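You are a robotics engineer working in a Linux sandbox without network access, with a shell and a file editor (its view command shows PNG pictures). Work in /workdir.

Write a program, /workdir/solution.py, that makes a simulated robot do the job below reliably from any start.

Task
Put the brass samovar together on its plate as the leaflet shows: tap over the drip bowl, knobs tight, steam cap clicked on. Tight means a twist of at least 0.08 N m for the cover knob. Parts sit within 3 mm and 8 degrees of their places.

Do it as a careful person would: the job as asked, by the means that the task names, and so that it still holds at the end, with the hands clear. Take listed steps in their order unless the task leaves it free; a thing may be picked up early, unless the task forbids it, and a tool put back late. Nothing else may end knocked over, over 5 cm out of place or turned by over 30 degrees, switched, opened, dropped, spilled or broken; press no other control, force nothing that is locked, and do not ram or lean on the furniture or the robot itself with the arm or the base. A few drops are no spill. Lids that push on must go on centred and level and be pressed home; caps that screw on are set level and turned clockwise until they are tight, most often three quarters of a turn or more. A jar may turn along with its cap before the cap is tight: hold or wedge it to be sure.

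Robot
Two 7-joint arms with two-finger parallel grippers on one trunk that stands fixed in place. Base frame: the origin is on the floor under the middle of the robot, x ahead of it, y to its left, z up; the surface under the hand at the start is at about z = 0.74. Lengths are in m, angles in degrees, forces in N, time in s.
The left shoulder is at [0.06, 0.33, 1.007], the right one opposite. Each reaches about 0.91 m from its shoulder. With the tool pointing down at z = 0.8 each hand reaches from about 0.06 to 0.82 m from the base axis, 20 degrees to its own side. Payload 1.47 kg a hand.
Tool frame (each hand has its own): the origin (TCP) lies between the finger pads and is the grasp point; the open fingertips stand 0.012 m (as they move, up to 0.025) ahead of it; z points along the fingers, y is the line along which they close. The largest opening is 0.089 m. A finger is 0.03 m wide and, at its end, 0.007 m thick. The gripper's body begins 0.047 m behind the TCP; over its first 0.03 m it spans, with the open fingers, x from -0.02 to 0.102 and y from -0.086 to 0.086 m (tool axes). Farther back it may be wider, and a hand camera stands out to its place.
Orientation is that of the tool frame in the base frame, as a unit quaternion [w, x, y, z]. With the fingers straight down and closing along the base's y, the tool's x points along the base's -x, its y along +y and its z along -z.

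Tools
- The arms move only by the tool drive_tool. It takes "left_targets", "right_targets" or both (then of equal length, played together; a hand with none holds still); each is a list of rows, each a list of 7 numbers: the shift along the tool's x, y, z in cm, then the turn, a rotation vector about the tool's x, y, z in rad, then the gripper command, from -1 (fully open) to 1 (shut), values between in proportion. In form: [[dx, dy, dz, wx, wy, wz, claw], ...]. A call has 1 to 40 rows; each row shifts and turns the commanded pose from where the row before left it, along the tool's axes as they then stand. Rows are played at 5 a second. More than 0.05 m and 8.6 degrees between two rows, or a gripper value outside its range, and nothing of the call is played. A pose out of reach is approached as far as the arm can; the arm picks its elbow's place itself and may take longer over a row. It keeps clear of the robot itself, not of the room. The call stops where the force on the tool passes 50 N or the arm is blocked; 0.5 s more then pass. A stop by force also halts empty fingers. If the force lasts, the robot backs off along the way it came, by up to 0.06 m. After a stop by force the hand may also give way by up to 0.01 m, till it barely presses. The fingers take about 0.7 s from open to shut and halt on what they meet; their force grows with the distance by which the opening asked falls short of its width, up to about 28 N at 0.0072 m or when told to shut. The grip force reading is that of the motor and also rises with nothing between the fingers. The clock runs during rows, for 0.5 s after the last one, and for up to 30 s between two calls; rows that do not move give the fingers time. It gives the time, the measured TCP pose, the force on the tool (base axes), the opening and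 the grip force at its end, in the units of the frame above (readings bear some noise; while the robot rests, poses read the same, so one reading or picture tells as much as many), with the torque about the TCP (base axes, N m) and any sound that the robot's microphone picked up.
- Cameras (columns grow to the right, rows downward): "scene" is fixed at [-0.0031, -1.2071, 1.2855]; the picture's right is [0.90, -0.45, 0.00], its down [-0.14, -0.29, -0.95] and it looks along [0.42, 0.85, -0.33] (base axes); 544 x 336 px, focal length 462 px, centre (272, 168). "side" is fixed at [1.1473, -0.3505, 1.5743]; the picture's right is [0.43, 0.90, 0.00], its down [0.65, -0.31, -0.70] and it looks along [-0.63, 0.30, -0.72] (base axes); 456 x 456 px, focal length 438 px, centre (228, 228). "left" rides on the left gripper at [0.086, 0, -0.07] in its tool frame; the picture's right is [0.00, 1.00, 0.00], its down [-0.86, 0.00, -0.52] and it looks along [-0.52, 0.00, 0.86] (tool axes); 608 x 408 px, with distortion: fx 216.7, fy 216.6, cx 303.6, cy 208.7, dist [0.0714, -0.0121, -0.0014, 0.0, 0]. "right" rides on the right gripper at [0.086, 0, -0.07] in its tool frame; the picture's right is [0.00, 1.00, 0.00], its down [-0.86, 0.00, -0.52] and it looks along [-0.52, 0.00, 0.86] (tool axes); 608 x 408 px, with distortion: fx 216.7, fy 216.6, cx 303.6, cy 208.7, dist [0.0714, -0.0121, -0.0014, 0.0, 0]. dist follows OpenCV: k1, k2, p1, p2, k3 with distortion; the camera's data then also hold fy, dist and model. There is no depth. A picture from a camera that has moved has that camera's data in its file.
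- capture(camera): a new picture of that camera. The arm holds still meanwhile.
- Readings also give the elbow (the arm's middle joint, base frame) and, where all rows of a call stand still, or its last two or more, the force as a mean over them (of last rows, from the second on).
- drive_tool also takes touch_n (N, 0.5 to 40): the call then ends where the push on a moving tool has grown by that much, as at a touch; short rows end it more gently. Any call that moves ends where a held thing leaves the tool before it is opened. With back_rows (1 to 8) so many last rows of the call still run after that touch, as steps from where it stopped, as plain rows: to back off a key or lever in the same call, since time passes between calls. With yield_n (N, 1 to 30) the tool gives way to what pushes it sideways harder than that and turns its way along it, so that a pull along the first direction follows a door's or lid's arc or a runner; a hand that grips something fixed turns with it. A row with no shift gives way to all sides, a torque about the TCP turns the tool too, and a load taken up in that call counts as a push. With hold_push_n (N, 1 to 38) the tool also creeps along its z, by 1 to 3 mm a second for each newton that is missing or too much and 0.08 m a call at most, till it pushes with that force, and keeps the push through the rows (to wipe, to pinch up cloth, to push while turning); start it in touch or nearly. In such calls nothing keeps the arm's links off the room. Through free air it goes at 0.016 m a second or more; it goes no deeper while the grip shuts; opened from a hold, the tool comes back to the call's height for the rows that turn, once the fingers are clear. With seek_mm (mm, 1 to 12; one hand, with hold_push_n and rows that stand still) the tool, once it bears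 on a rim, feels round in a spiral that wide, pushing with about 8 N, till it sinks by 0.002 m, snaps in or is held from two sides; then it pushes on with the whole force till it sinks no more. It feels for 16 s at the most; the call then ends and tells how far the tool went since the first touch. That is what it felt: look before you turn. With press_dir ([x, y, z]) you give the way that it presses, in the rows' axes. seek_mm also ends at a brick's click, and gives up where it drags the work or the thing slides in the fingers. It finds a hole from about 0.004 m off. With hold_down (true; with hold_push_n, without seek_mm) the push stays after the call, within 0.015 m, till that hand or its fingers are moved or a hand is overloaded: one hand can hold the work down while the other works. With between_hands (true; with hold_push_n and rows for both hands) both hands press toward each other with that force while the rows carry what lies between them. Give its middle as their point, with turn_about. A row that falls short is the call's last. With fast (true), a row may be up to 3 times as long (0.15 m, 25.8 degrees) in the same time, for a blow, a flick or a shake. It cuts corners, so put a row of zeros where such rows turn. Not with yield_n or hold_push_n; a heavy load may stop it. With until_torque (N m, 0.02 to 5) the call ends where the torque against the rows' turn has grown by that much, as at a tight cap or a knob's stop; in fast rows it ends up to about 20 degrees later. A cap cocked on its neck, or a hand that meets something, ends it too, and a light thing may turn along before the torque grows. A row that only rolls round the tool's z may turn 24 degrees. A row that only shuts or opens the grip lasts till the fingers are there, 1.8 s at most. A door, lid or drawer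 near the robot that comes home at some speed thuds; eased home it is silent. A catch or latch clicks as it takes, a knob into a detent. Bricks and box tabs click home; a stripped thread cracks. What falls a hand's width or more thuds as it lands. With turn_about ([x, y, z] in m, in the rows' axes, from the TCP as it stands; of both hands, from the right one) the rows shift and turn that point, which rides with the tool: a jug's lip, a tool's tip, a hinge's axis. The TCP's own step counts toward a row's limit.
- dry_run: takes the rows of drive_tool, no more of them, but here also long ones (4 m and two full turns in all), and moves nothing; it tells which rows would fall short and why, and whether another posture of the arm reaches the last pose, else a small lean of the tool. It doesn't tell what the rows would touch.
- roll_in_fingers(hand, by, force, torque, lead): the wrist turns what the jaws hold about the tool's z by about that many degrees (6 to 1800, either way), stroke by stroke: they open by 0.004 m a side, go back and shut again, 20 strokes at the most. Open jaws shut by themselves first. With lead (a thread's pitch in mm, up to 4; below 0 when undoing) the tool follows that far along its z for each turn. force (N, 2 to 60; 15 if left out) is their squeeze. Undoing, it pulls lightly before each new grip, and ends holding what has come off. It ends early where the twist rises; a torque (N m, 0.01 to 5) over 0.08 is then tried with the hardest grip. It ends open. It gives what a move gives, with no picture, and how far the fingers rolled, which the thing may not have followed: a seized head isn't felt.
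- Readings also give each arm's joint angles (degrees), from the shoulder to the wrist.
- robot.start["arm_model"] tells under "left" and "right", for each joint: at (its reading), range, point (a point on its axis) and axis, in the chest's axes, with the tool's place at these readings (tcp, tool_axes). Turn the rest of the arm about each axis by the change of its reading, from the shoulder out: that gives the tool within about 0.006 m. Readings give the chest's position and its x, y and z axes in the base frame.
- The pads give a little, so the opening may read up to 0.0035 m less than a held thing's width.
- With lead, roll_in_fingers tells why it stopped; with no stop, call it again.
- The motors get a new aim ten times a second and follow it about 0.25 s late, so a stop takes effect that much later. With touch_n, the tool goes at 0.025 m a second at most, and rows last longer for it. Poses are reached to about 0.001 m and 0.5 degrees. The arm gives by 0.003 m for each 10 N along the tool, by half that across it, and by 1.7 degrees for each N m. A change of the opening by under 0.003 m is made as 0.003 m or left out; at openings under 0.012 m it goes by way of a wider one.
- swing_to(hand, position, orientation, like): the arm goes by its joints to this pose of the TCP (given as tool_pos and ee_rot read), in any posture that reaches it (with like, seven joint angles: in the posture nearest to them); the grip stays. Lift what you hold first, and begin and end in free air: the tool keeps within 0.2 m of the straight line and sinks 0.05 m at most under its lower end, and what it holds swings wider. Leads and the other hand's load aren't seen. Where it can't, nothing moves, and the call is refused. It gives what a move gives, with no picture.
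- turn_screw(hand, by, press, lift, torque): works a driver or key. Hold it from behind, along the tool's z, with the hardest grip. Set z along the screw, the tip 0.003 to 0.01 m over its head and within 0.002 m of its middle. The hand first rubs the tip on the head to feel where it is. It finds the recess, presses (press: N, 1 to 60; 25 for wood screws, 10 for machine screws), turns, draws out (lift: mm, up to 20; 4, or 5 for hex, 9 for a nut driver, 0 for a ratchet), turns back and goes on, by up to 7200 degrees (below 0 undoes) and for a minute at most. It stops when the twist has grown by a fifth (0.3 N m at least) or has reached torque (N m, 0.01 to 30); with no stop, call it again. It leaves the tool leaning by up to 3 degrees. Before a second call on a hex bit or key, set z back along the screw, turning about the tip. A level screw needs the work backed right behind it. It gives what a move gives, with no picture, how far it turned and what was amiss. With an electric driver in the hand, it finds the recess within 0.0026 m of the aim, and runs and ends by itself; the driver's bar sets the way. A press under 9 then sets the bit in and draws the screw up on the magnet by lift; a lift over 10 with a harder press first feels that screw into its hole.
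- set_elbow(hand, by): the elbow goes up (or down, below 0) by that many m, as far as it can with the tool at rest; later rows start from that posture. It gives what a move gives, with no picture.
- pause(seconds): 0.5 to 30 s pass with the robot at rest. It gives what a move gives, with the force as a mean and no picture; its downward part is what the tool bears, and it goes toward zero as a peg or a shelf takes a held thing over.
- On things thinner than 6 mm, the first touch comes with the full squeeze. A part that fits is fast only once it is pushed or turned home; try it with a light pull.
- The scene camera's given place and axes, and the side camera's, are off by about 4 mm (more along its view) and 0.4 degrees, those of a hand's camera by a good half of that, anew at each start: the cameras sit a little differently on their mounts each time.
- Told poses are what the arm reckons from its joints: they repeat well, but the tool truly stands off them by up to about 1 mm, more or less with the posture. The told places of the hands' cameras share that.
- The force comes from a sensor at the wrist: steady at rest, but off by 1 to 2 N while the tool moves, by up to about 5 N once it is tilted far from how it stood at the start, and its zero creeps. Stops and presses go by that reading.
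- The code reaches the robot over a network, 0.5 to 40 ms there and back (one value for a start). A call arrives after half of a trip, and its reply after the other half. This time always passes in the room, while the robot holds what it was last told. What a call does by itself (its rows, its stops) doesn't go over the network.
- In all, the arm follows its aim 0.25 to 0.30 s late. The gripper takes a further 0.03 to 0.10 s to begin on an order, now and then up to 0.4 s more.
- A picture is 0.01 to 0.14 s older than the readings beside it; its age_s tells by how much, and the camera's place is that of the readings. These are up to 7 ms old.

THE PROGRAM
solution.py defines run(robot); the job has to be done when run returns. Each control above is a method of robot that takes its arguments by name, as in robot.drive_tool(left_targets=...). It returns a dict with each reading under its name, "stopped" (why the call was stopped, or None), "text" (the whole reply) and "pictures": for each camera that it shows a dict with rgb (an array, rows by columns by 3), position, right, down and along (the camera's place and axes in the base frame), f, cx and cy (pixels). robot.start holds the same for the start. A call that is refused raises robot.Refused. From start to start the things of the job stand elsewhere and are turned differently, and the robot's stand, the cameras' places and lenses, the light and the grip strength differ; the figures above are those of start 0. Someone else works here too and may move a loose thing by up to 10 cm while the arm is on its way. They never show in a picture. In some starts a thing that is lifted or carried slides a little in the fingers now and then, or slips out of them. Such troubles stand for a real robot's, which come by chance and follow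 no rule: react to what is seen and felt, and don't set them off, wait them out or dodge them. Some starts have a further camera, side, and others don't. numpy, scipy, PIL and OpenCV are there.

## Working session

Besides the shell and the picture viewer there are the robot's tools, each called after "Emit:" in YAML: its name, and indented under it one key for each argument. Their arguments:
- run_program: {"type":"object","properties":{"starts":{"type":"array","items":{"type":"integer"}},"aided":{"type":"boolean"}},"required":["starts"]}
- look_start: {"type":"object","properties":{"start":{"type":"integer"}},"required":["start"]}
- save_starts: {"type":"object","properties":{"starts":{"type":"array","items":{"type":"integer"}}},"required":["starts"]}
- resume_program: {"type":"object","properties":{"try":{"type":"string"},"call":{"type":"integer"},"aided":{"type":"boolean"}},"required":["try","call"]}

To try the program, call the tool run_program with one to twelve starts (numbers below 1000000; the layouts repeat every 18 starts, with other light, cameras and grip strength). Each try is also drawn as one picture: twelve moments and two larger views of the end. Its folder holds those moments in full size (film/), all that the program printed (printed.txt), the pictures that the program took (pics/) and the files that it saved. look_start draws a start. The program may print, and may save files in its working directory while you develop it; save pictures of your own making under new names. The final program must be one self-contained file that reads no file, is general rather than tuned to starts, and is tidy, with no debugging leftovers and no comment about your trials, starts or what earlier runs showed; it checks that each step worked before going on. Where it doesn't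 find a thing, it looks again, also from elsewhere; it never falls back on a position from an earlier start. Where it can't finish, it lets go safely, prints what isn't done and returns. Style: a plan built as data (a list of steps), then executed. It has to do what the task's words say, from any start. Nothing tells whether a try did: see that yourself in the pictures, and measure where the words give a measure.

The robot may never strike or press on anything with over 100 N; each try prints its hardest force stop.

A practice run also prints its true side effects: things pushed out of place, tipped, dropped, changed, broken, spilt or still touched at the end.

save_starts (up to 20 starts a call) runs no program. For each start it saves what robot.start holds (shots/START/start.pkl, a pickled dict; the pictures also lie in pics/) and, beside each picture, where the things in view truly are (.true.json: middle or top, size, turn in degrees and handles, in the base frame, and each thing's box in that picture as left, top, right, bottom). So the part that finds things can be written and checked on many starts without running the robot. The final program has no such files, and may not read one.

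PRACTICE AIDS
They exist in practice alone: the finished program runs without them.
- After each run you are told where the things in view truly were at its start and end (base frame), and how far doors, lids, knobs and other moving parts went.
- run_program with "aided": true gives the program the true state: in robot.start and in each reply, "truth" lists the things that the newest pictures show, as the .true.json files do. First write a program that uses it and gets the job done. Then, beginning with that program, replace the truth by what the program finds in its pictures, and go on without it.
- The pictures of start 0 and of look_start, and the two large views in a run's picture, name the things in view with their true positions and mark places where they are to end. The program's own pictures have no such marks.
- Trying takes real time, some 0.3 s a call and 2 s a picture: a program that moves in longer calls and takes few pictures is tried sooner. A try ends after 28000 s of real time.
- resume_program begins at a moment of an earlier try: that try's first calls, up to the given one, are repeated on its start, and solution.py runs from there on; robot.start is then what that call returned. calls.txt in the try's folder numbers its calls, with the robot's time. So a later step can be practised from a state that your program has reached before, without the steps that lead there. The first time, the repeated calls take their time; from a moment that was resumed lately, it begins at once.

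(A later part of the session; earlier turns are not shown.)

```bash
cd /workdir; cat src/c_hand.py src/d_views.py src/e_room.py
```

```text
# ---------------------------------------------------------------- the hand and the arm

OPEN = 0.0889


def fingertip(gap):
    """How far the fingertips stand ahead of the TCP at this opening."""
    return np.sqrt(0.055 ** 2 - (0.035465 - (OPEN - gap) / 2) ** 2) - 0.030


def balls(rows):
    """Rows of x, y, z and radius, from millimetres."""
    return np.array(rows, float) * MM


# One finger: y counts from its pad, z from its tip.
FINGER = balls([(x, y, z, 1.5) for y, z in ((1.5, -1.5), (5.8, -1.5), (5.8, -6.5)) for x in np.linspace(-13.5, 13.5, 7)]
               + [(x, y, z, 1.5) for y, zs in ((1.5, range(-7, -44, -6)), (11.5, range(-12, -44, -7)))
                  for z in zs for x in np.linspace(-13.5, 13.5, 5)])
HAND_BODY = balls([(x, y, -59, 13) for x in (-15, 15) for y in range(-40, 41, 16)]
                  + [(0, y, z, r) for y in (-22, 22) for z, r in ((-78, 33), (-100, 36), (-125, 36))]
                  + [(0, 0, -150, 45), (0, 0, -175, 54), (-43, 0, -91, 25), (-43, 0, -109, 25), (96, 0, -84, 27),
                     (72, 0, -100, 14), (55, 0, -110, 14)])
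HAND_BULK = balls([(0, -45, -10, 30), (0, 45, -10, 30), (0, 0, -80, 55), (96, 0, -84, 27), (-43, 0, -100, 25)])


@cache
def hand_balls(gap):
    """Balls that stand for the hand at this opening (tool frame); the fingers' come first."""
    neck = np.array([0, gap / 2 + 0.012, fingertip(gap) - 0.053, 0.012])
    corner = np.array([0, 0.042 + 0.405 * gap, -0.04 - 0.35 * gap, 0.012])
    links = np.r_[np.linspace(neck, corner, 4), [(corner + (0, 0.045, -0.088, 0.012)) / 2]]
    finger = FINGER + (0, gap / 2, fingertip(gap), 0)
    return np.r_[finger, finger * (1, -1, 1, 1), links, links * (1, -1, 1, 1), HAND_BODY]


class Chain:
    """The kinematics of one arm in the base frame; joint angles in degrees, in batches."""

    EASY = np.array([0, 10, 0, 80, 0, 55, 0.0])
    SCOPE = np.array([110, 90, 55, 110, 150, 110, 400.0])
    MARGIN = 8

    def __init__(self, model, chest):
        self.zero = np.array(model['at'])
        self.low, self.high = np.array(model['range']).T
        self.high[3] = min(self.high[3], 157)
        self.points = apply(chest, model['point'])
        self.axes = unit(np.array(model['axis']) @ chest[:3, :3].T)
        self.tool = chest @ pose(Rotation.from_matrix(np.transpose(model['tool_axes'])).as_matrix(), model['tcp'])
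        self.skew = np.cross(np.eye(3), self.axes[:, None])
        spread = np.array([110, 70, 45, 68, 165, 100, 0])
        self.seeds = self.EASY + np.random.default_rng(0).uniform(-1, 1, (12000, 7)) * spread
        self.seed_tools = np.concatenate([self.forward(part)[0] for part in np.split(self.seeds, 12)])
        self.seed_tree = cKDTree(self.features(self.seed_tools))

    @staticmethod
    def features(tools):
        return np.c_[tools[:, :3, 3] - 0.2 * tools[:, :3, 2], 0.2 * tools[:, :3, 2]]

    def forward(self, joints):
        """Tool poses, and the points and axes of all joints."""
        angles = np.radians(joints - self.zero)[..., None, None]
        links = np.zeros((len(joints), 7, 4, 4))
        links[..., :3, :3] = np.eye(3) + np.sin(angles) * self.skew + (1 - np.cos(angles)) * (self.skew @ self.skew)
        links[..., :3, 3] = self.points - np.einsum('njab,jb->nja', links[..., :3, :3], self.points)
        links[..., 3, 3] = 1
        for j in range(1, 7):
            links[:, j] = links[:, j - 1] @ links[:, j]
        points = np.einsum('njab,jb->nja', links[..., :3, :3], self.points) + links[..., :3, 3]
        return links[:, 6] @ self.tool, points, np.einsum('njab,jb->nja', links[..., :3, :3], self.axes)

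    def step(self, joints, targets, damping=1e-4, wish=0):
        """The joint motion toward the targets that is nearest to wish; how far off they are; the arm's agility."""
        tools, points, axes = self.forward(joints)
        relative = targets[:, :3, :3] @ tools[:, :3, :3].transpose(0, 2, 1)
        axis = relative[:, (2, 0, 1), (1, 2, 0)] - relative[:, (1, 2, 0), (2, 0, 1)]
        angle = np.radians(angle_between(targets, tools))[:, None]
        error = np.c_[targets[:, :3, 3] - tools[:, :3, 3], 0.2 * unit(axis) * angle]
        slopes = np.concatenate([np.cross(axes, tools[:, None, :3, 3] - points), 0.2 * axes], 2)
        normal = np.linalg.inv(slopes.transpose(0, 2, 1) @ slopes + damping * np.eye(6))
        wish = np.radians(wish + 0 * joints)
        motion = wish + (slopes @ normal @ (error - np.einsum('nj,njk->nk', wish, slopes))[..., None])[..., 0]
        return np.degrees(motion), np.linalg.norm(error, axis=1), np.trace(normal, axis1=1, axis2=2) ** -0.5

    def crowding(self, joints):
        """How far each joint has gone into the last 30 degrees of its range, with the sign of that end."""
        return np.maximum(joints - self.high + 30, 0) + np.minimum(joints - self.low - 30, 0)

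    def strain(self, joints):
        stretch = np.maximum(65 - joints[..., 3], 0) / 20
        return np.sum(((joints - self.EASY) / self.SCOPE) ** 2 + (self.crowding(joints) / 25) ** 2, -1) + stretch ** 2

    def follow(self, joints, targets, rounds=4, least_agility=0.025):
        """Move to nearby targets as the robot itself does; tells too where that goes well."""
        for _ in range(rounds):
            motion, miss, agility = self.step(joints, targets)
            joints = joints + motion * np.minimum(1, 15 / np.maximum(abs(motion).max(1, keepdims=True), 1e-9))
        inside = np.all((joints > self.low + self.MARGIN) & (joints < self.high - self.MARGIN), 1)
        return joints, inside & (miss < 0.001) & (agility > least_agility)

    def solve(self, targets, tries=3):
        """Easy postures for the targets: the joints, and the number of the target that each reaches."""
        nearest = self.seed_tree.query(self.features(targets), tries)[1].ravel()
        which = np.repeat(np.arange(len(targets)), tries)
        targets, joints = targets[which], self.seeds[nearest]
        roll = inverse(self.seed_tools[nearest]) @ targets
        sense = np.sign(self.axes[6] @ self.tool[:3, 2])
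        joints[:, 6] += sense * np.degrees(np.arctan2(roll[:, 1, 0] - roll[:, 0, 1], roll[:, 0, 0] + roll[:, 1, 1]))
        for _ in range(10):
            joints = wrap(joints)
            wish = -1200 * (joints - self.EASY) / self.SCOPE ** 2 - 0.5 * self.crowding(joints)
            motion = self.step(joints, targets, 1e-3, wish)[0]
            joints = joints + motion * np.minimum(1, 30 / np.maximum(abs(motion).max(1, keepdims=True), 1e-9))
        joints, good = self.follow(wrap(joints), targets, 3)
        return joints[good], which[good]

    LIMB_RADII = np.array([85] * 5 + [85, 75, 65, 60, 58, 58, 60, 55]) * MM

    def limbs(self, joints):
        """Tool poses and the middles of balls along the upper arm (five), forearm and wrist."""
        tools, points, axes = self.forward(joints)
        shoulder, elbow, wrist = points[:, 1], points[:, 3], points[:, 5]
        bend = wrist + axes[:, 4] * np.sum((elbow - wrist) * axes[:, 4], 1, keepdims=True) * 0.8
        corner = tools[:, :3, 3] - 0.245 * tools[:, :3, 2]
        middles = np.r_[np.linspace(shoulder, elbow, 5), [(elbow + bend) / 2], np.linspace(bend, wrist, 5),
                        [corner, corner + 0.04 * tools[:, :3, 2]]]
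        return tools, middles.transpose(1, 0, 2)
# ---------------------------------------------------------------- pictures

def sample(image, pixels):
    """Bilinear values of an image at pixel positions (..., 2)."""
    flat = (pixels.reshape(-1, 2) - 0.5).astype(np.float32)
    flat = np.concatenate([flat, np.zeros((1024 - len(flat) % 1024, 2), np.float32)]).reshape(-1, 1024, 2)
    values = cv2.remap(image, flat, None, cv2.INTER_LINEAR, borderMode=cv2.BORDER_REPLICATE)
    return values.reshape(-1, *image.shape[2:])[:pixels.size // 2].reshape(*pixels.shape[:-1], *image.shape[2:])


def fill_hull(mask, pixels, margin):
    hull = cv2.convexHull(pixels.astype(np.int32))
    cv2.fillConvexPoly(mask, hull, 0)
    cv2.polylines(mask, [hull], True, 0, margin)


def in_sight(eye, points, things, balls):
    """Which points neither these things nor these balls (rows of x, y, z, radius) hide from eye."""
    rays, ranges = unit(points - eye), np.linalg.norm(points - eye, axis=1)
    middles = balls[:, :3] - eye
    along = np.clip(rays @ middles.T, 0, ranges[:, None])
    seen = np.all(np.sum(middles ** 2, 1) - 2 * along * (rays @ middles.T) + along ** 2 > balls[:, 3] ** 2, 1)
    for thing in things:
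        along = np.clip(rays @ (thing.middle - eye), 0, ranges)
        near = seen & (np.linalg.norm(eye + rays * along[:, None] - thing.middle, axis=1) < thing.kind.shape.radius)
        if near.any():
            back = inverse(thing.at)
            seen[near] = ~thing.kind.shape.hides(apply(back, points[near]), apply(back, eye))
    return seen


def ramp(value, start, end):
    return np.clip((value - start) / (end - start), 0, 1)


@dataclass
class Camera:
    """What is learnt about a hand's camera: where it sits in the tool frame, and how it shows the board's wood."""
    mount: np.ndarray
    wood: tuple = (210, 180, 150)


class View:
    """A picture with its camera's pose and lens. free masks what the camera's own hand leaves to be seen;
    fingers and balls stand for the other arm."""

    def __init__(self, picture, camera, tool):
        self.rgb = np.ascontiguousarray(picture['rgb'][..., :3])
        self.focal = np.array([picture['f'], picture.get('fy', picture['f'])])
        self.centre = np.array([picture['cx'], picture['cy']])
        self.lens = picture.get('dist', np.zeros(5))
        self.camera, self.tool, self.eye = camera, tool, tool @ camera.mount
        self.free = np.zeros(self.rgb.shape[:2], np.uint8)
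        self.free[3:-3, 3:-3] = 1
        self.fingers, self.balls = [], np.zeros((0, 4))
        self.grains, self.tints = {}, {}

    def tint(self, colour):
        """How much each pixel looks like this colour, from 0 to 100. Steel is whatever stands out in grey."""
        if colour not in self.tints:
            smooth = cv2.GaussianBlur(self.rgb, (0, 0), 0.8)
            tones = np.log((smooth + np.float32(12)) / (np.float32(self.camera.wood) + 12))
            warm, yellow, light = tones[..., 0] - tones[..., 1], tones[..., 1] - tones[..., 2], tones.mean(2)
            around = cv2.resize(cv2.medianBlur(smooth[::4, ::4], 21), self.free.shape[::-1])
            odd = np.log((smooth + np.float32(12)) / (around + np.float32(12)))
            share = {
                'brass': lambda: np.maximum(ramp(yellow, 0.3, 0.7), ramp(odd.mean(2), 0.05, 0.15) * ramp(yellow, -0.1, 0)),
                'copper': lambda: ramp(warm - 0.12 * yellow, 0.25, 0.4),
                'black': lambda: ramp(odd.mean(2), -0.25, -0.7) * ramp(yellow, 0.9, 0.5),
                'blue': lambda: ramp(yellow, -0.22, -0.38),
                'white': lambda: ramp(yellow, -0.03, -0.1) * ramp(warm - 0.2 * light, -0.19, -0.14) * ramp(light, -0.6, -0.3),
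                'steel': lambda: ramp(abs(odd).max(2), 0.1, 0.25) * ramp(yellow, 0.2, 0.05) * ramp(light, -1, -0.6)}[colour]()
            self.tints[colour] = np.uint8(100 * share)
        return self.tints[colour]

    def project(self, points):
        p = (points - self.eye[:3, 3]) @ self.eye[:3, :3]
        depth = np.maximum(p[..., 2], 1e-4)
        x, y = p[..., 0] / depth, p[..., 1] / depth
        k1, k2, p1, p2, k3 = self.lens
        r2 = np.minimum(x * x + y * y, 3.5)
        gain = 1 + r2 * (k1 + r2 * (k2 + r2 * k3))
        u = x * gain + 2 * p1 * x * y + p2 * (r2 + 2 * x * x)
        v = y * gain + 2 * p2 * x * y + p1 * (r2 + 2 * y * y)
        return np.clip(np.stack([u, v], -1) * self.focal + self.centre, -3000, 3000)

    def shows(self, pixels):
        rows, columns = self.free.shape
        return self.free[np.clip(pixels[..., 1], 0, rows - 1).astype(int),
                         np.clip(pixels[..., 0], 0, columns - 1).astype(int)] > 0

    def sees(self, points, things=()):
        """Which points lie in the picture and are not hidden by the arms or by these things."""
        seen = self.shows(self.project(points))
        seen[seen] = in_sight(self.eye[:3, 3], points[seen], (*self.fingers, *things), self.balls)
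        return seen

    def grain(self, blur):
        """The strength and doubled angle of the edges at each pixel, as two numbers of up to 100."""
        if blur not in self.grains:
            smooth = cv2.GaussianBlur(self.rgb.astype(np.float32), (0, 0), 0.7 + 0.3 * blur)
            level = cv2.GaussianBlur(smooth.mean(2), (0, 0), 2) + 30
            across, down = (cv2.Sobel(smooth, -1, k, 1 - k) / (8 * level[..., None]) for k in (1, 0))
            tensor = np.dstack([(across ** 2 - down ** 2).sum(2), (2 * across * down).sum(2)])
            tensor /= np.linalg.norm(tensor, axis=2, keepdims=True) + (0.06 / (1 + 0.3 * blur)) ** 2
            if blur:
                tensor = cv2.GaussianBlur(tensor, (0, 0), 0.7 * blur)
            self.grains[blur] = np.round(100 * tensor).astype(np.int8).reshape(-1, 2).T.copy()
        return self.grains[blur]

    @cached_property
    def bustle(self):
        """How thickly edges lie about each pixel, from 0 to 100."""
        strength = np.hypot(*self.grain(0).astype(np.float32)).reshape(self.free.shape)
        return np.uint8(100 * ramp(cv2.GaussianBlur(strength, (0, 0), 2), 10, 40))

    def agreement(self, pixels, normals, blur):
        """How well the picture's edges at these pixels run across these normals, from -1 to 1."""
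        columns = self.free.shape[1]
        index = pixels[..., 1].astype(np.int32) * columns + pixels[..., 0].astype(np.int32)
        upright, slanted = (plane.take(index, mode='clip') for plane in self.grain(blur))
        a, b = normals.T.astype(np.float32)
        return upright * ((a * a - b * b) / 100) + slanted * (a * b / 50)

    def normals(self, points, ways):
        pixels = self.project(points)
        return pixels, unit(self.project(points + ways * 1e-4) - pixels)[..., ::-1] * [1, -1]

    def pixel_size(self, point):
        return np.linalg.norm(point - self.eye[:3, 3]) / self.focal[0]

    def edge_frames(self, points, ways):
        """Pixels, normals in the picture, and how far each edge moves along its normal per metre."""
        pixels = self.project(points)
        slopes = (self.project(points[:, None] + np.eye(3) * 1e-4) - pixels[:, None]) / 1e-4
        normals = unit(np.einsum('nk,nkj->nj', ways, slopes))[:, ::-1] * [1, -1]
        return pixels, normals, np.einsum('nkj,nj->nk', slopes, normals)

    def edge_peaks(self, pixels, normals, reach):
        """Along each normal, the four strongest steps in colour: their offsets and strengths (0 to 1)."""
        offsets = np.arange(-reach - 1.5, reach + 1.6, 0.5)
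        across = normals[:, ::-1] * [1, -1]
        grid = pixels[:, None] + normals[:, None] * offsets[:, None]
        profile = sum(sample(self.rgb, grid + across[:, None] * k).astype(np.float32) for k in (-1, 0, 1)) / 3
        step = np.linalg.norm(profile[:, 3:] - profile[:, :-3], axis=2)
        level = (profile[:, 3:] + profile[:, :-3]).mean(2) / 2 + 40
        left, mid, right = step[:, :-2], step[:, 1:-1], step[:, 2:]
        contrast = np.where((mid > left) & (mid >= right), mid / level[:, 1:-1], 0)
        place = offsets[1:-4] + 0.75 + 0.25 * (left - right) / np.minimum(left - 2 * mid + right, -1e-3)
        best = np.argsort(-contrast, 1)[:, :4]
        contrast = np.take_along_axis(contrast, best, 1) ** 2
        return np.where(contrast > 0, np.take_along_axis(place, best, 1), 0), contrast / (contrast + 0.15 ** 2)


def mask_hand(view, gap):
    """Mask the fingers, links and palm of the hand that carries the camera."""
    links = hand_balls(gap)[2 * len(FINGER):][:5]
    for side in (view.tool, view.tool @ turn(Z, 180)):
        for solid in PAD.solids:
            fill_hull(view.free, view.project(apply(side @ shift(0, gap / 2, fingertip(gap)), solid.corners)), 4)
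        fill_hull(view.free, view.project(apply(side, (links[:, None, :3] + 0.017 * COMPASS[::8]).reshape(-1, 3))), 4)
    view.free[372:] = 0


def belief(place=0.02, angle=20.0, axes=np.eye(3), lever=(0, 0, 0)):
    """The spread of a pose (m and degrees, along these axes) as a covariance; lever leads from the pivot to its middle."""
    spread, carry = np.zeros((6, 6)), np.eye(6)
    spread[:3, :3] = axes * np.square(place) @ axes.T
    spread[3:, 3:] = axes * np.square(np.radians(angle)) @ axes.T
    carry[:3, 3:] = np.cross(np.eye(3), lever).T
    return carry @ spread @ carry.T


def solve_edges(slopes, offsets, strengths, prior, drift, blur):
    """Robust least squares: the change that moves model edges onto the steps found near them, and each edge's support."""
    change = np.zeros(slopes.shape[1])
    for width in (blur, blur, blur * 0.7, blur * 0.5, blur * 0.5):
        miss = offsets - (slopes @ change)[:, None]
        weights = strengths * np.exp(-0.5 * (miss / width) ** 2)
        weights /= np.maximum(weights.sum(1, keepdims=True), 1)
        normal = (slopes.T * weights.sum(1)) @ slopes
        change += np.linalg.solve(normal + prior, slopes.T @ (weights * miss).sum(1) - prior @ (drift + change))
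    miss = offsets - (slopes @ change)[:, None]
    return change, (strengths * np.exp(-0.5 * (miss / 0.8) ** 2)).max(1)


MOUNT = pose(np.array([[0, -0.85595, -0.51706], [1, 0, 0], [0, -0.51706, 0.85595]]), (0.0855, 0, -0.07))

# The outline of an open finger as its hand's camera sees it: from, to (mm; y counts from the pad), samples.
FINGER_OUTLINE = [((12, 0, 11.56), (-11, 0, 11.56), 12), ((-14.54, 0, 7), (-14.54, 0, -25), 24),
                  ((15, 2, 11.2), (15, 5, 11.2), 6), ((15, 7.31, 9), (15, 7.31, -3), 12),
                  ((15, 8.3, -8), (15, 8.3, -24), 16)]


def calibrate_mount(pictures):
    """Where a hand's camera truly sits in the tool frame, from the open fingers in its pictures."""
    lines = [(np.linspace(a, b, n) * MM + Y * OPEN / 2) * [1, side, 1] for a, b, n in FINGER_OUTLINE for side in (-1, 1)]
    points = np.concatenate(lines)
    ways = np.concatenate([np.tile(unit(line[-1] - line[0]), (len(line), 1)) for line in lines])
    views = [View(picture, Camera(MOUNT), np.eye(4)) for picture in pictures]
    prior = np.linalg.inv(belief((0.0012, 0.0012, 0.003), 0.15, MOUNT[:3, :3])) * 0.3 * len(views)

    def settle(offset):
        drift = np.r_[MOUNT[:3, :3] @ offset * MM, 0, 0, 0]
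        for reach, blur in ((7, 4), (5, 3), (4, 2), (3, 1.5), (3, 1), (3, 1)):
            rows = []
            for view in views:
                view.eye = shift(drift[:3]) @ spin(drift[3:], MOUNT[:3, 3]) @ MOUNT
                pixels, normals, slopes = view.edge_frames(points, ways)
                offsets, strengths = view.edge_peaks(pixels, normals, reach)
                rows.append((-np.c_[slopes, np.cross(points - view.eye[:3, 3], slopes)], offsets, strengths ** 3))
            change, support = solve_edges(*map(np.concatenate, zip(*rows)), prior, drift, blur)
            drift += change
        return support.mean(), shift(drift[:3]) @ spin(drift[3:], MOUNT[:3, 3]) @ MOUNT

    return max(map(settle, product((-2, 0, 2), (-1.5, 1.5), (-4.5, 0, 4.5))), key=lambda found: found[0])[1]
# ---------------------------------------------------------------- keeping clear

FAR = 0.04


class Setback(Exception):
    """A move or a check did not come out as meant."""


class Refusal(Setback):
    """The robot declined a move."""


class Snag(Setback):
    """The fingers met something that was not foreseen."""


class Room:
    """The table, the counter on its left, the robot's mast and the things on the table.
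    missing: the things that were looked for in vain; snags: balls at places where the fingers could not go on."""

    def __init__(self):
        self.table = 0.74
        self.counter = 0.52
        self.things = []
        self.missing = set()
        self.snags = []

    @property
    def ceiling(self):
        """How high the things whose places are not known may stand, apart from those that were looked for in vain."""
        heights = [min(2 * t.kind.shape.radius + 0.012, 0.16) for t in self.things if t.at is None and t not in self.missing]
        return self.table + max(heights, default=0)

    def known(self, but=None):
        """The things whose places are known, apart from one and from stand-ins of it."""
        return [t for t in self.things if t.at is not None and (but is None or t.name != but.name)]

    def drop(self, thing):
        """How far a thing is from what would bear it; below 0 where it overlaps that."""
        skin = apply(thing.at, thing.kind.skin)[None]
        return self.clearance(skin, np.zeros(skin.shape[1]), [thing])[0]

    def floors(self, place, reach):
        """The heights at which something near this place may rest."""
        around = np.array([(x, y, 0) for x in (-1, 1) for y in (-1, 1)]) * (reach + 0.01) + (*place[:2], self.table + 0.008)
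        on_board = self.clearance(around[:, None], np.zeros(1)) < 0
        return sorted({self.table + 0.012 * on for on in on_board})

    def clearance(self, middles, radii, skip=(), floor=None):
        """For each set of balls (sets, balls, 3), its least distance from anything known, up to FAR."""
        x, y, z = np.moveaxis(middles, -1, 0)
        fixed = np.minimum.reduce([z - (floor or self.table), np.hypot(x, y) - 0.05, np.maximum(self.counter - y, abs(z - 1.04) - 0.22)])
        skipped = {thing.name for thing in skip if thing}
        least = np.minimum((fixed - radii).min(1), FAR)
        low, high = (np.stack([pick(axis, 1) for axis in (x, y, z)], 1) for pick in (np.min, np.max))
        for thing in self.things:
            if thing.at is None or thing.name in skipped:
                continue
            shape = thing.kind.shape
            half = (shape.high - shape.low) / 2
            reach = abs(thing.at[:3, :3]) @ half + FAR + radii.max()
            rows = np.flatnonzero(np.all((high > thing.middle - reach) & (low < thing.middle + reach), 1))
            if len(rows):
                local = apply(inverse(thing.at), middles[rows])
                i, j = np.nonzero(np.maximum.reduce(list((abs(local - shape.middle) - half).T)).T < FAR + radii)
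                np.minimum.at(least, rows[i], shape.distance(local[i, j]) - radii[j])
        return least

    def hand_room(self, tools, gap, skip=()):
        """The hand's clearance at these poses; its fingers may come nearer to things than the rest of it."""
        hand, fingers = hand_balls(round(gap, 3)), 2 * len(FINGER)
        least = np.zeros(len(tools))
        for first in range(0, len(tools), 300):
            middles = apply_each(tools[first:first + 300], hand[:, :3])
            least[first:first + 300] = np.minimum.reduce([
                self.clearance(middles[:, :fingers], hand[:fingers, 3], skip),
                self.clearance(middles[:, fingers:], hand[fingers:, 3], skip) / 3,
                ball_clearance(middles[:, :fingers], hand[:fingers, 3], np.reshape(self.snags, (-1, 4)))])
        return least


def ball_clearance(middles, radii, others):
    """For each set of balls, its least distance from the other balls (rows of x, y, z, radius), up to FAR."""
    least = np.full(len(middles), FAR)
    centres = middles.mean(1)
    spans = np.sqrt(np.einsum('nkj->nk', (middles - centres[:, None]) ** 2).max(1)) + radii.max()
    near = cdist(centres, others[:, :3]) - others[:, 3] < spans[:, None] + FAR
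    for row in np.flatnonzero(near.any(1)):
        balls = others[near[row]]
        least[row] = min(((cdist(middles[row], balls[:, :3]) - balls[:, 3]).min(1) - radii).min(), FAR)
    return least
```

```bash
cd /workdir; cat src/f_finding.py
```

```text
# ---------------------------------------------------------------- fitting and finding things in pictures

def edge_spacing(thing, view):
    return max(2 * view.pixel_size(thing.middle), thing.kind.shape.radius / 45)


def seen_edges(thing, view, others, which=slice(None)):
    """The thing's edges that this view shows: points and directions in the base frame."""
    points, ways = thing.kind.shape.edges(apply(inverse(thing.at), view.eye[:3, 3]), edge_spacing(thing, view), which)
    points, ways = apply(thing.at, points), ways @ thing.at[:3, :3].T
    keep = np.linalg.norm(np.cross(ways, unit(points - view.eye[:3, 3])), axis=1) > 0.3
    keep[keep] = view.sees(points[keep], [t for t in others if t.name != thing.name])
    return points[keep], ways[keep]


def fit(beliefs, views, others=(), reaches=(6, 4, 3, 2), expected=None):
    """Move the things (the keys of beliefs) so that their edges meet those in the views.
    expected: the pose about which the first one's belief is spread, if not its present one."""
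    things = list(beliefs)
    others = [*things, *[t for t in others if t not in beliefs]]
    first_view, first_depth = 6 * len(things), 6 * len(things) + 3 * len(views)
    depths = [np.linalg.norm(t.middle - v.eye[:3, 3]) * 0.0002 / t.kind.shape.radius for t in things for v in views]
    prior = 3 * np.linalg.inv(block_diag(*beliefs.values(), np.eye(3 * len(views)) * 0.0006 ** 2, np.diag(depths) ** 2))
    drift = np.zeros(len(prior))
    if expected is not None:
        first = things[0]
        drift[:6] = *first.middle - apply(expected, first.kind.shape.middle), *rotation_vector(first.at @ inverse(expected))
    for reach in reaches:
        rows = []
        for (i, thing), (j, view) in product(enumerate(things), enumerate(views)):
            points, ways = seen_edges(thing, view, others)
            if len(points) < 4:
                continue
            ray, depth = unit(thing.middle - view.eye[:3, 3]), first_depth + i * len(views) + j
            own = slice(first_view + 3 * j, first_view + 3 * j + 3)
            pixels, normals, slopes = view.edge_frames(points + drift[own] + ray * drift[depth], ways)
            block = np.zeros((len(points), len(prior)))
            block[:, 6 * i:6 * i + 6] = np.c_[slopes, np.cross(points - thing.middle, slopes)]
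            block[:, own], block[:, depth] = slopes, slopes @ ray
            rows.append((block, *view.edge_peaks(pixels, normals, reach)))
        if not rows:
            return
        change = solve_edges(*map(np.concatenate, zip(*rows)), prior, drift, reach / 2)[0]
        drift += change
        for i, thing in enumerate(things):
            thing.at = shift(change[6 * i:6 * i + 3]) @ spin(change[6 * i + 3:6 * i + 6], thing.middle) @ thing.at


def evidence(thing, views, others=(), which=slice(None)):
    """How much of the thing's edges the views bear out, and how much of them they should show (in metres)."""
    back, borne, due = inverse(thing.at), 0, 0
    for view in views:
        points, ways = seen_edges(thing, view, others, which)
        weights = thing.kind.shape.boldness(apply(back, points), ways @ thing.at[:3, :3], apply(back, view.eye[:3, 3]))
        weights *= edge_spacing(thing, view)
        borne, due = borne + view.agreement(*view.normals(points, ways), 0) @ weights, due + weights.sum()
    return borne, due


def likeness(thing, views, others=()):
    """How well the views bear the thing out where it is taken to be: about 0.6 if it is there, 0.1 if not."""
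    borne, due = evidence(thing, views, others)
    return borne / max(due, thing.kind.shape.radius * np.clip(4 * len(views), 4, 12))


def borne_out(thing, views, others):
    """The share of the thing's edges that the views bear out, with the benefit of the doubt where they show little."""
    borne, due = evidence(thing, views, others)
    return (borne + 0.3 * thing.kind.shape.radius) / (due + 0.6 * thing.kind.shape.radius)


def spin_about_axis(thing, views, others, scope=180, riders=()):
    """Turn a thing with a round body, with those that ride on it, to where all else of them shows best.
    Within a small scope, a turn is made only as far as the views clearly call for it."""
    group = [(part, part.at, slice(thing.kind.body * (part is thing), None)) for part in (thing, *riders)]
    axis, place, step = thing.at[:3, 2], thing.at[:3, 3], 4 if scope == 180 else 1

    def gain(angle):
        for part, at, _ in group:
            part.at = turn(axis, angle, place) @ at
        borne, due = np.sum([evidence(part, views, others, which) for part, _, which in group], 0)
        return borne - 0.15 * due - (0.1 * due + 0.005) * abs(angle) / scope * (step == 1)

    best = max(range(-scope, scope + 1, step), key=gain)
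    gain(max(best + step * np.linspace(-0.5, 0.5, 5), key=gain))


def track(thing, spread, views, others):
    """Find a thing again that may have moved by about this much; its likeness."""
    rng, expected = np.random.default_rng(2), thing.at
    draws = rng.normal(0, 1, (1500, 6)) * rng.uniform(0.2, 1.8, (1500, 1))
    moves = draws @ np.linalg.cholesky(spread).T
    poses = np.tile(np.eye(4), (len(moves), 1, 1))
    poses[:, :3, :3] = Rotation.from_rotvec(moves[:, 3:]).as_matrix()
    poses[:, :3, 3] = moves[:, :3] + thing.middle - poses[:, :3, :3] @ thing.middle
    scores = np.zeros(len(moves))
    for view in views:
        points, ways = seen_edges(thing, view, others)
        some = slice(None, None, len(points) // 120 + 1)
        pixels = view.project(apply_each(poses, points[some]))
        scores += view.agreement(pixels, view.normals(points[some], ways[some])[1], 2).sum(1)
    found = distinct(list(zip(scores, poses @ expected)), thing.kind, 3, 0.004)
    trials = [Thing(thing.name, thing.kind, at) for at in (expected, *[at for _, at in found])]
    for trial in trials:
        fit({trial: spread}, views, others, (6, 4, 2), expected)
    thing.at = max(trials, key=lambda trial: likeness(trial, views, others) + 0.03 * (trial is trials[0])).at
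    if thing.kind.body:
        spin_about_axis(thing, views, others, 12)
    return likeness(thing, views, others)


def best_views(views, point, count, others=()):
    """The nearest views that show this point."""
    showing = [v for v in views if v.sees(point + 0.008 * np.r_[np.eye(3), -np.eye(3)], others).mean() > 0.6]
    return sorted(showing, key=lambda v: v.pixel_size(point) * (2 - unit(point - v.eye[:3, 3]) @ v.eye[:3, 2]))[:count]


def scan(kind, views, spot, floors, reach, step=None, rests=None):
    """Poses of a thing near a spot, on these floors and in each of its rests, by how well its outline shows."""
    rests, step = kind.rests if rests is None else rests, step or max(0.002, kind.shape.radius / 12)
    lifts = -apply_each(rests, kind.skin - kind.shape.middle)[..., 2].min(1)
    line = np.arange(-round(reach / step), round(reach / step) + 1) * step
    offsets = np.array([(x, y, z - floors[0]) for x in line for y in line for z in floors if np.hypot(x, y) < reach + step / 2])
    middles = np.c_[np.tile(spot[:2], (len(rests), 1)), floors[0] + lifts]
    total, count = np.zeros((len(rests), len(offsets))), np.full((len(rests), len(offsets)), 25.0)
    for view in views:
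        centre = middles.mean(0)
        blur = int(np.clip(round(0.6 * step / view.pixel_size(centre)), 1, 4))
        moves = (view.project(centre + offsets) - view.project(centre)).astype(np.float32)
        numbers = np.argmax(np.einsum('nji,nj->ni', rests[:, :3, :3], view.eye[:3, 3] - middles) @ COMPASS.T, 1)
        for k, number in enumerate(numbers):
            points, ways = kind.outline(number)
            R = rests[k, :3, :3]
            pixels, normals = view.normals((points - kind.shape.middle) @ R.T + middles[k], ways @ R.T)
            shown = view.shows(pixels)
            total[k] += view.agreement(pixels[shown].astype(np.float32) + moves[:, None], normals[shown], blur).sum(1)
            count[k] += shown.sum()
    scores = total / count
    best = scores.argmax(1)
    return sorted(((scores[k, b], shift(middles[k] + offsets[b]) @ rests[k] @ shift(-kind.shape.middle))
                   for k, b in enumerate(best)), key=lambda found: -found[0])


def coverage(thing, views, others=()):
    """How well the thing's silhouette coincides with what shows its colours nearby, from 0 to 1."""
    shape, back = thing.kind.shape, inverse(thing.at)
    grid = np.array([(a, b, 0) for a in range(-12, 13) for b in range(-12, 13) if a * a + b * b < 150]) * shape.radius / 8
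    others = [t for t in others if t.kind.cue != 'wood']
    both, either, whole = 0, 0, [20]
    for view in views:
        eye = view.eye[:3, 3]
        points = apply(align(Z, thing.middle - eye), grid) + thing.middle
        points += unit(points - eye) * shape.radius
        inside, seen = shape.hides(apply(back, points), apply(back, eye)), view.sees(points, others)
        whole.append(inside.sum())
        points, inside = points[seen], inside[seen]
        colours = {solid.colour for solid in shape.solids}
        tint = np.max([sample(view.tint(colour), view.project(points)) for colour in colours], 0) / 100
        both, either = both + tint[inside].sum(), either + inside.sum() + tint[~inside].sum()
    return both / max(either, max(whole) * np.clip(0.7 * len(views), 1, 2.5))


def dark_bore(cap, views, others):
    """Whether the cap's bore is dark where the views should show it, from -1 to 1. All else of it is a mirror."""
    darkness = []
    for view in views:
        bore = apply(cap.at, CAP_BORE)
        bore = bore[view.sees(bore, [cap, *others])]
        light, around = (sample(view.rgb, view.project(points)).mean(1) + 5 for points in (bore, cap.marks()))
        darkness += list(2 * ramp(light / np.median(around), 0.75, 0.45) - 1)
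    return sum(darkness) / (len(darkness) + 8)


def cue_maps(kind, views, points, others):
    """At each of these places (..., 3), how much of the kind's cue the views agree to see, apart from known things."""
    total, weight = np.zeros(points.shape[:-1]), np.full(points.shape[:-1], 5.0)
    for view in views:
        cue, free = view.tint(kind.cue) / np.float32(100), view.free.copy()
        if kind.shape.radius < 0.055:
            cue = (0.4 + 0.6 * cue) * view.bustle / 100
        for thing in others:
            for solid in thing.kind.shape.solids[thing.kind.cue == 'wood':]:
                fill_hull(free, view.project(apply(thing.at, solid.corners)), 4)
        pixels = view.project(points)
        share = sample(free, pixels) * np.linalg.norm(points - view.eye[:3, 3], axis=-1) ** -3
        total, weight = total + share * np.sqrt(sample(cue, pixels) + 0.01), weight + share
    return (total / weight) ** 2


def spots(kind, views, low, high, others, count):
    """The likeliest places for a thing of this kind between two corners."""
    step = max(0.002, kind.shape.radius / 10)
    own = np.concatenate([solid.corners for solid in kind.shape.solids if solid.colour == kind.cue])
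    heights = {round(apply(rest, own)[:, 2].mean() - apply(rest, kind.skin)[:, 2].min(), 2) for rest in kind.rests}
    axes = np.arange(low[0], high[0], step), np.arange(low[1], high[1], step), np.array([*heights]) + (low[2] + high[2]) / 2
    points = np.stack(np.meshgrid(*axes, indexing='ij'), -1)
    seen, size = cue_maps(kind, views, points, others), np.ptp(own, axis=0)[:2].mean() / step / 3.5 * np.array([1, 1, 0])
    strength = (ndimage.gaussian_filter(seen, size) - 0.5 * ndimage.gaussian_filter(seen, 2.5 * size)).max(2)
    found, places = [], points[:, :, 0]
    while len(found) < count and strength.max() > 0.04:
        found.append(places[np.unravel_index(strength.argmax(), strength.shape)])
        strength[np.linalg.norm(places - found[-1], axis=2) < max(0.013, 0.8 * kind.shape.radius)] = 0
    return found


def squared_up(thing):
    """The thing's pose set exactly upright or on its side where it nearly is, and whether that was so."""
    axis = thing.at[:3, 2]
    if axis[2] > 0.995:
        return align(axis, Z, thing.middle) @ thing.at, True
    if abs(axis[2]) < 0.1 and not thing.kind.turns:
        return align(axis, axis * (1, 1, 0), thing.middle) @ thing.at, True
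    return thing.at, False


def refine(thing, views, room):
    """Fit a loose thing to the views, at first freely and then as it rests on what is below it."""
    others = room.known(thing)
    fit({thing: belief(0.01, 15)}, views, others)
    thing.at, square = squared_up(thing)
    drop = room.drop(thing)
    resting = abs(drop) < 0.004 + 0.1 * thing.kind.shape.radius
    ray = unit(thing.middle - views[0].eye[:3, 3]) if len(views) == 1 else -Z
    settled = Thing(thing.name, thing.kind, shift(ray / max(-ray[2], 0.4) * drop) @ thing.at)
    if resting and abs(room.drop(settled)) < 0.8 * abs(drop):
        thing.at = settled.at
    fit({thing: belief((0.003, 0.003, 0.0003 if resting else 0.003), (0.5, 0.5, 5) if square and resting else 4)},
        views, others, (3, 2, 2))


def merit(thing, views, room, close=False):
    """How sure it is that a loose thing lies just there: over 0.5 if so. In close views its edges may be enough."""
    others, drop = room.known(thing), room.drop(thing)
    edges, misfit = likeness(thing, views, others), max(drop - 0.003, -2.5 * drop - 0.006, 0)
    looks = max(0.7 * edges + 0.5 * coverage(thing, views, others), close * (edges - 0.05))
    return looks + (0.12 * dark_bore(thing, views, others) if thing.kind.shape is CAP else 0) - min(30 * misfit, 0.3)


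def distinct(found, kind, count, apart=None):
    """The best few of these pairs of score and pose that differ from each other."""
    reach = kind.shape.radius
    marks = kind.shape.middle + reach * np.array([Z, -Z, X * (kind.turns == 1)])
    chosen = []
    for score, at in sorted(found, key=lambda pair: -pair[0]):
        if all(np.linalg.norm(apply(at - other, marks), axis=1).max() > (apart or 0.7 * reach) for _, other in chosen):
            chosen.append((score, at))
        if len(chosen) == count:
            break
    return chosen


def identify(thing, views, places, room, reach):
    """The merit of the best pose for a loose thing near one of these places, and that pose."""
    kind, others, found = thing.kind.core, room.known(thing), []
    for place in places:
        found += distinct(scan(kind, best_views(views, place, 4, others), place, room.floors(place, reach), reach), kind, 5)
    trials = [(score, Thing(thing.name, kind, at)) for score, at in distinct(found, kind, 14)]
    found = [(score + merit(trial, best_views(views, trial.middle, 3), room) / 2, trial.at) for score, trial in trials]
    trials = [Thing(thing.name, kind, at) for _, at in distinct(found, kind, 3 if kind.shape.radius > 0.033 else 5)]
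    merits = []
    for trial in trials:
        refine(trial, best_views(views, trial.middle, 5, others), room)
        merits.append(merit(trial, best_views(views, trial.middle, 5), room))
    best = Thing(thing.name, thing.kind, trials[np.argmax(merits)].at)
    if thing.kind.body:
        seeing = best_views(views, best.middle, 5, others)
        spin_about_axis(best, seeing[:3], others)
        refine(best, seeing, room)
    return max(merits), best.at


def search(thing, views, room, low, high):
    """The best pose for a loose thing between two corners, and its merit."""
    radius = thing.kind.core.shape.radius
    places = spots(thing.kind.core, views, low, high, room.known(thing), 5 if radius > 0.055 else 18)
    return identify(thing, views, places, room, max(0.012, 0.8 * radius)) if places else (0, None)


def search_fixture(thing, views, low, high, yaws, others=()):
    """Find a thing that stands upright at a known height between two corners; its likeness."""
    kind, found = thing.kind, []
    rests = np.array([turn(Z, yaw) for yaw in yaws])
    for x, y in product(*[np.arange(a + 0.025, b + 0.025, 0.05) for a, b in zip(low[:2], high[:2])]):
        found += scan(kind, views, np.array([x, y]), [low[2]], 0.036, 0.006, rests)[:1]
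    trials = [Thing(thing.name, kind, at) for _, at in sorted(found, key=lambda pair: -pair[0])[:4]]
    for trial in trials:
        fit({trial: belief((0.01, 0.01, 0.0003), (0.05, 0.05, 4))}, views, others, (8, 6, 4, 3, 2))
    thing.at = max(trials, key=lambda trial: likeness(trial, views, others)).at
    return likeness(thing, views, others)
```

```bash
cd /workdir; cat src/g_arm.py
```

```text
# ---------------------------------------------------------------- moving one arm

JOINT_EFFORT = np.array([2, 2, 2, 2, 2, 2, 1]) / 400


class Link:
    """The robot and its latest readings."""

    def __init__(self, robot):
        self.robot = robot
        self.readings = robot.start
        self.sounds = []

    def call(self, control, **arguments):
        try:
            self.readings = getattr(self.robot, control)(**arguments)
        except self.robot.Refused as refusal:
            raise Refusal(f'{control} was refused: {refusal}') from None
        self.sounds.append(self.readings.get('heard') or '')
        return self.readings


class Arm:
    """One arm with its hand and camera, and the thing that it holds (load)."""

    def __init__(self, link, room, side):
        self.link, self.room, self.side = link, room, side
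        start = link.readings
        self.chain = Chain(start['arm_model'][side], pose(np.transpose(start['chest axes']), start['chest position']))
        self.shoulder = self.chain.points[1]
        self.outward = np.sign(self.shoulder[1])
        self.other = None
        self.rng = np.random.default_rng(1)
        self.claw = -1.0
        self.load = self.in_hand = self.held_at = None
        self.camera = Camera(MOUNT)
        self.aim, self.trail = self.tool, []
        self.rest = min(self.chain.solve((shift(0.28, 0.36 * self.outward, 1.14) @ turn(X, 180))[None], 8)[0], key=self.chain.strain)

    def reading(self, name):
        return np.array(self.link.readings[f'{self.side}_{name}'], float)

    @property
    def tool(self):
        return pose(Rotation.from_quat(self.reading('ee_rot'), scalar_first=True).as_matrix(), self.reading('tool_pos'))

    @property
    def joints(self):
        return self.reading('joint angles')

    @property
    def gap(self):
        return round(float(self.reading('finger_gap')), 3)

    # ---- what it takes up room with

    def hand_and_load(self):
        hand = hand_balls(self.gap)
        if self.load is None:
            return hand
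        skin = apply(self.in_hand, self.load.kind.skin)
        return np.r_[hand, np.c_[skin, np.zeros(len(skin))]]

    def body(self, joints=None):
        """All its balls in the base frame."""
        tools, limbs = self.chain.limbs((self.joints if joints is None else joints)[None])
        hand = self.hand_and_load()
        return np.r_[self.column(), np.c_[limbs[0], Chain.LIMB_RADII], np.c_[apply(tools[0], hand[:, :3]), hand[:, 3]]]

    def column(self):
        return np.array([(*self.shoulder - Z * drop, 0.08) for drop in (0.08, 0.16, 0.24)])

    def limb_clearance(self, joints, others, skip=()):
        """How far the arm's links keep from the room, and they and the hand's bulk from the robot itself."""
        tools, limbs = self.chain.limbs(joints)
        hand = apply_each(tools, HAND_BULK[:, :3])
        own = np.linalg.norm(hand[:, :, None] - limbs[:, None, :10], axis=-1) - HAND_BULK[:, 3:] - Chain.LIMB_RADII[:10]
        middles, radii = np.concatenate([limbs, hand], 1), np.r_[Chain.LIMB_RADII, HAND_BULK[:, 3]]
        return np.minimum.reduce([self.room.clearance(limbs[:, 3:], radii[3:13], [self.load, *skip]), own.min((1, 2)),
                                  ball_clearance(middles[:, 9:], radii[9:], self.column()),
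                                  ball_clearance(limbs, radii[:13], others)])

    def clearance(self, joints):
        """The least distance of the whole arm and its load from the room, itself and the other arm."""
        hand, others = self.hand_and_load(), self.other.body()
        middles = apply_each(self.chain.forward(joints)[0], hand[:, :3])
        return np.minimum.reduce([self.limb_clearance(joints, others), ball_clearance(middles, hand[:, 3], others),
                                  self.room.clearance(middles, hand[:, 3], [self.load], self.room.ceiling)])

    # ---- long moves, by the joints

    def waypoints(self, ends, count):
        """Postures that a way between two postures may lead over: mostly higher and nearer to the shoulder."""
        tools = self.chain.forward(ends)[0]
        home, back = unit((self.shoulder - tools[:, :3, 3]) * (1, 1, 0)), -tools[:, :3, 2]
        raised, rng = [], self.rng
        for start, bend in ((Z, home), (back, Z), (unit(Y * self.outward + Z), home)):
            joints = ends
            for length in (0.04, 0.09, 0.15, 0.22, 0.3):
                targets = tools.copy()
                targets[:, :3, 3] += length * (start + 2 * length * bend)
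                joints, good = self.chain.follow(joints, targets)
                raised += list(joints[good])
        raised += [end - np.eye(7)[1] * back for end in ends for back in (15, 35)]
        mixed = ends[0] + rng.uniform(0, 1, (count, 1)) * (ends[1] - ends[0])
        mixed += rng.uniform(0, 0.7, (count, 1)) * (Chain.EASY - mixed) * (0, 1, 1, 1, 1, 1, 0)
        mixed += rng.normal(0, 14, (count, 7)) - np.eye(7)[1] * rng.uniform(0, 40, (count, 1))
        found = np.clip(np.r_[raised + self.trail[-6:] * (count < 20), mixed], self.chain.low + 10, self.chain.high - 10)
        return found[self.clearance(found) > 0.025]

    def stretch(self, a, b):
        """Postures on the straight way from a to b, close enough for nothing to slip between them."""
        return np.linspace(a, b, int(abs(b - a) @ (0.7, 0.7, 0.5, 0.5, 0.3, 0.3, 0.15) / 1.1) + 3)

    def route(self, goal, counts):
        """The corners of a free way to the goal posture, or None."""
        nodes = np.array([self.joints, goal])
        wanted = self.clearance(nodes)
        wanted = np.minimum(wanted - 0.3 * abs(wanted), 0.022)
        tilts = self.load_tilts(nodes)
        free = {}

        def passable(i, j):
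            if (i, j) not in free:
                way = self.stretch(nodes[i], nodes[j])
                tips = self.chain.forward(way)[0]
                need = np.minimum(0.022, (wanted + 0.1 * distance(tips[:, None], ends)).min(1))
                free[i, j] = self.load_tilts(way).max() < tilts.max() + 25 and all(
                    np.all(self.clearance(way[part]) > need[part] - 1e-3) for part in (slice(1, None, 4), slice(None)))
            return free[i, j]

        ends = self.chain.forward(nodes)[0]
        for count in counts:
            if count:
                nodes = np.r_[nodes, self.waypoints(nodes[:2], count)]
            lengths = cdist(nodes, nodes, 'euclidean', w=(2, 2, 1, 1, 0.5, 0.5, 0.25)) + 40
            for _ in range(4 * count + 1):
                tolls = 6 * np.bincount([end for leg, good in free.items() if not good for end in leg], minlength=len(nodes))
                costs = lengths + tolls + tolls[:, None]
                for leg, good in free.items():
                    costs[leg] = lengths[leg] * good
                before = dijkstra(costs, indices=0, return_predecessors=True)[1]
                if before[1] < 0:
                    break
                way = [1]
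                while way[0]:
                    way.insert(0, before[way[0]])
                if all(passable(i, j) for i, j in zip(way, way[1:])):
                    return nodes[way[1:]]
        return None

    def load_tilts(self, joints):
        """How far a big load leans in these postures."""
        if self.load is None or self.load.kind.shape.radius < 0.045:
            return np.zeros(len(joints))
        return np.degrees(np.arccos(np.clip((self.chain.forward(joints)[0] @ self.in_hand)[:, 2, 2], -1, 1)))

    def swing(self, goal, splits=3):
        """Go straight in joint space, in legs that bend and sag little and that the robot accepts."""
        if abs(goal - self.joints).max() < 1:
            return
        way = np.linspace(self.joints, goal, 21)
        tools = self.chain.forward(way)[0]
        places = tools[:, :3, 3]
        bend = np.linalg.norm(places - np.linspace(places[0], places[-1], 21), axis=1).max()
        reply = None
        if not splits or bend < 0.15 and places[:, 2].min() > places[[0, -1], 2].min() - 0.035:
            orientation = Rotation.from_matrix(tools[-1, :3, :3]).as_quat(scalar_first=True)
            with suppress(Refusal):
                reply = self.link.call('swing_to', hand=self.side, position=places[-1].tolist(),
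                                       orientation=orientation.tolist(), like=goal.tolist())
        if reply is None:
            if not splits:
                raise Refusal(f'the {self.side} arm would not swing that way')
            self.swing(way[10], splits - 1)
            self.swing(goal, splits - 1)
            return
        self.aim = self.tool if reply['stopped'] else tools[-1]
        self.carry()
        if reply['stopped']:
            raise Setback(f"the {self.side} arm was stopped: {reply['stopped']}")

    def reach_any(self, joints, costs, margin=0.025):
        """Travel to the cheapest of these postures that keeps clear and has a free way to it; its number, or None."""
        order = np.argsort(costs + self.chain.strain(joints) + self.effort(joints))
        failed = []
        for batch in np.array_split(order, len(order) // 60 + 1):
            for number in batch[self.clearance(joints[batch]) > margin] if len(batch) else ():
                if any(abs(joints[number] - other).max() < 25 for other in failed):
                    continue
                corners = self.route(joints[number], (0, 12, 40) if len(joints) > 5 else (0, 12, 30, 60, 90))
                if corners is not None:
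                    with suppress(Refusal):
                        for corner in corners:
                            self.trail.append(self.joints)
                            self.swing(corner)
                        return number
                failed.append(joints[number])
                if len(failed) == 6:
                    return None
        return None

    def retire(self):
        return abs(self.joints - self.rest).max() < 2 or self.reach_any(self.rest[None], np.zeros(1), 0.01) is not None

    def effort(self, joints):
        return abs(joints - self.joints) @ JOINT_EFFORT

    # ---- short moves, along straight lines

    def drive(self, poses, **options):
        """Lead the tool through these poses; why it was stopped, if it was."""
        for first in range(0, len(poses), 40):
            rows, aim = [], self.aim
            for target in poses[first:first + 40]:
                # Rows count to a tenth of a millimetre; what one leaves over goes into the next.
                step = inverse(aim) @ target
                move, twist = step[:3, 3].round(4), rotation_vector(step).round(4)
                rows.append(np.r_[100 * move, twist, self.claw].tolist())
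                aim = aim @ shift(move) @ spin(twist)
            stopped = self.link.call('drive_tool', **{f'{self.side}_targets': rows}, **options)['stopped']
            self.aim = self.tool if stopped else aim
            self.carry()
            if stopped:
                return stopped
        return None

    def line(self, start, end, step):
        return between(start, end, int(max(distance(start, end) / step, angle_between(start, end) / 6)) + 1)

    def glide(self, target, step=0.015, **options):
        return self.drive(self.line(self.aim, target, step), **options)

    def move(self, target, step=0.015):
        """Glide to a target through what should be free air."""
        if self.glide(target, step) or distance(self.tool, target) > 0.004:
            self.aim = self.tool
            raise Setback(f'the {self.side} hand did not get where it was sent')

    def support(self):
        """The upward force on the hand at rest."""
        self.link.call('pause', seconds=0.5)
        return self.reading('wrist_force')[2]

    def wriggle_down(self):
        """Go a step down with a small circling motion."""
        circle = np.array([(0.7, 0, -0.3), (0, 0.7, -0.6), (-0.7, 0, -0.9), (0, -0.7, -1.2), (0, 0, -1.5)]) * MM
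        return self.drive([shift(offset) @ self.aim for offset in circle])

    def unload(self):
        """Stop pressing down."""
        self.glide(shift(Z * (self.tool - self.aim)[2, 3]) @ self.aim)

    def postures(self, tools):
        """The postures in which the arm would pass through these tool poses, as far as it can."""
        joints, found = self.joints[None], []
        for tool in tools:
            joints, good = self.chain.follow(joints, tool[None], least_agility=0.016)
            if not good[0]:
                break
            found.append(joints[0])
        return np.reshape(found, (-1, 7))

    def set_gap(self, gap):
        """Drive the fingers to this opening; 0 grips."""
        self.claw = float(np.clip(1 - 2 * gap / OPEN, -1, 1))
        self.drive(self.aim[None])

    def grip(self, width):
        """Shut the fingers on something this wide."""
        before = self.gap
        self.set_gap(0)
        if abs(self.gap + 0.0005 - width) > min(0.004, width * 0.7):
            self.set_gap(before)
            raise Setback(f'the {self.side} fingers did not meet what they were to hold')

    def carry(self):
        """Keep track of the load, and of its loss."""
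        thing = self.load
        if thing is not None:
            thing.at = self.tool @ self.in_hand
            if self.gap < max(self.held_at - 0.012, self.held_at / 3):
                self.load = None
                thing.lose()
                raise Setback(f'the {thing.name} slipped out of the fingers')

    # ---- its camera

    def picture(self):
        return self.link.robot.capture(camera=self.side)['pictures'][self.side]

    def fingers(self):
        pad = shift(0, self.gap / 2, fingertip(self.gap))
        return [Thing('finger', KINDS['pad'], self.tool @ turn(Z, angle) @ pad) for angle in (0, 180)]

    def bulk(self):
        """Its balls without those of the fingers and the load."""
        body = self.body()
        return body[body[:, 3] > 0.005]

    def view(self, picture=None):
        view = View(picture or self.picture(), self.camera, self.tool)
        mask_hand(view, self.gap)
        view.fingers, view.balls = self.other.fingers(), self.other.bulk()
        return view

    def aimed(self, eye, target, up):
        """The tool pose that puts the camera at eye, with target a little above the picture's middle."""
        along = unit(np.subtract(target, eye))
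        return frame(-np.asarray(up), along, eye) @ turn(X, -15) @ inverse(self.camera.mount)

    def look_at(self, points, reach, elevations, unlike=(), through=()):
        """A view of these points from about this far, from another side than the eyes in unlike; None if there is none."""
        middle = points.mean(0)
        things = [t for t in self.room.known() if t not in through] + self.other.fingers()
        bulk, targets, costs = self.other.bulk(), [], []
        for elevation, azimuth in product(elevations, range(0, 360, 20)):
            way = apply(turn(Z, azimuth) @ turn(Y, -elevation), X)
            shown = in_sight(middle + reach * way, points, things, bulk).mean()
            alike = max([abs(way @ unit(eye[:3, 3] - middle)) for eye in unlike], default=0)
            if shown > 0.25 and alike < 0.88:
                for roll, farther in product(range(0, 360, 60), (1, 1.35, 1.8)):
                    targets.append(self.aimed(middle + farther * reach * way, middle, apply(turn(way, roll), Z)))
                    costs.append(10 * (1 - shown) + 6 * alike ** 2 + 4 * (farther - 1) + abs(elevation - elevations[0]) / 25)
        best = np.argsort(costs)[:700]
        if not len(best):
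            return None
        joints, which = self.chain.solve(np.array(targets)[best], 2)
        return self.view() if self.reach_any(joints, np.array(costs)[best][which]) is not None else None
```

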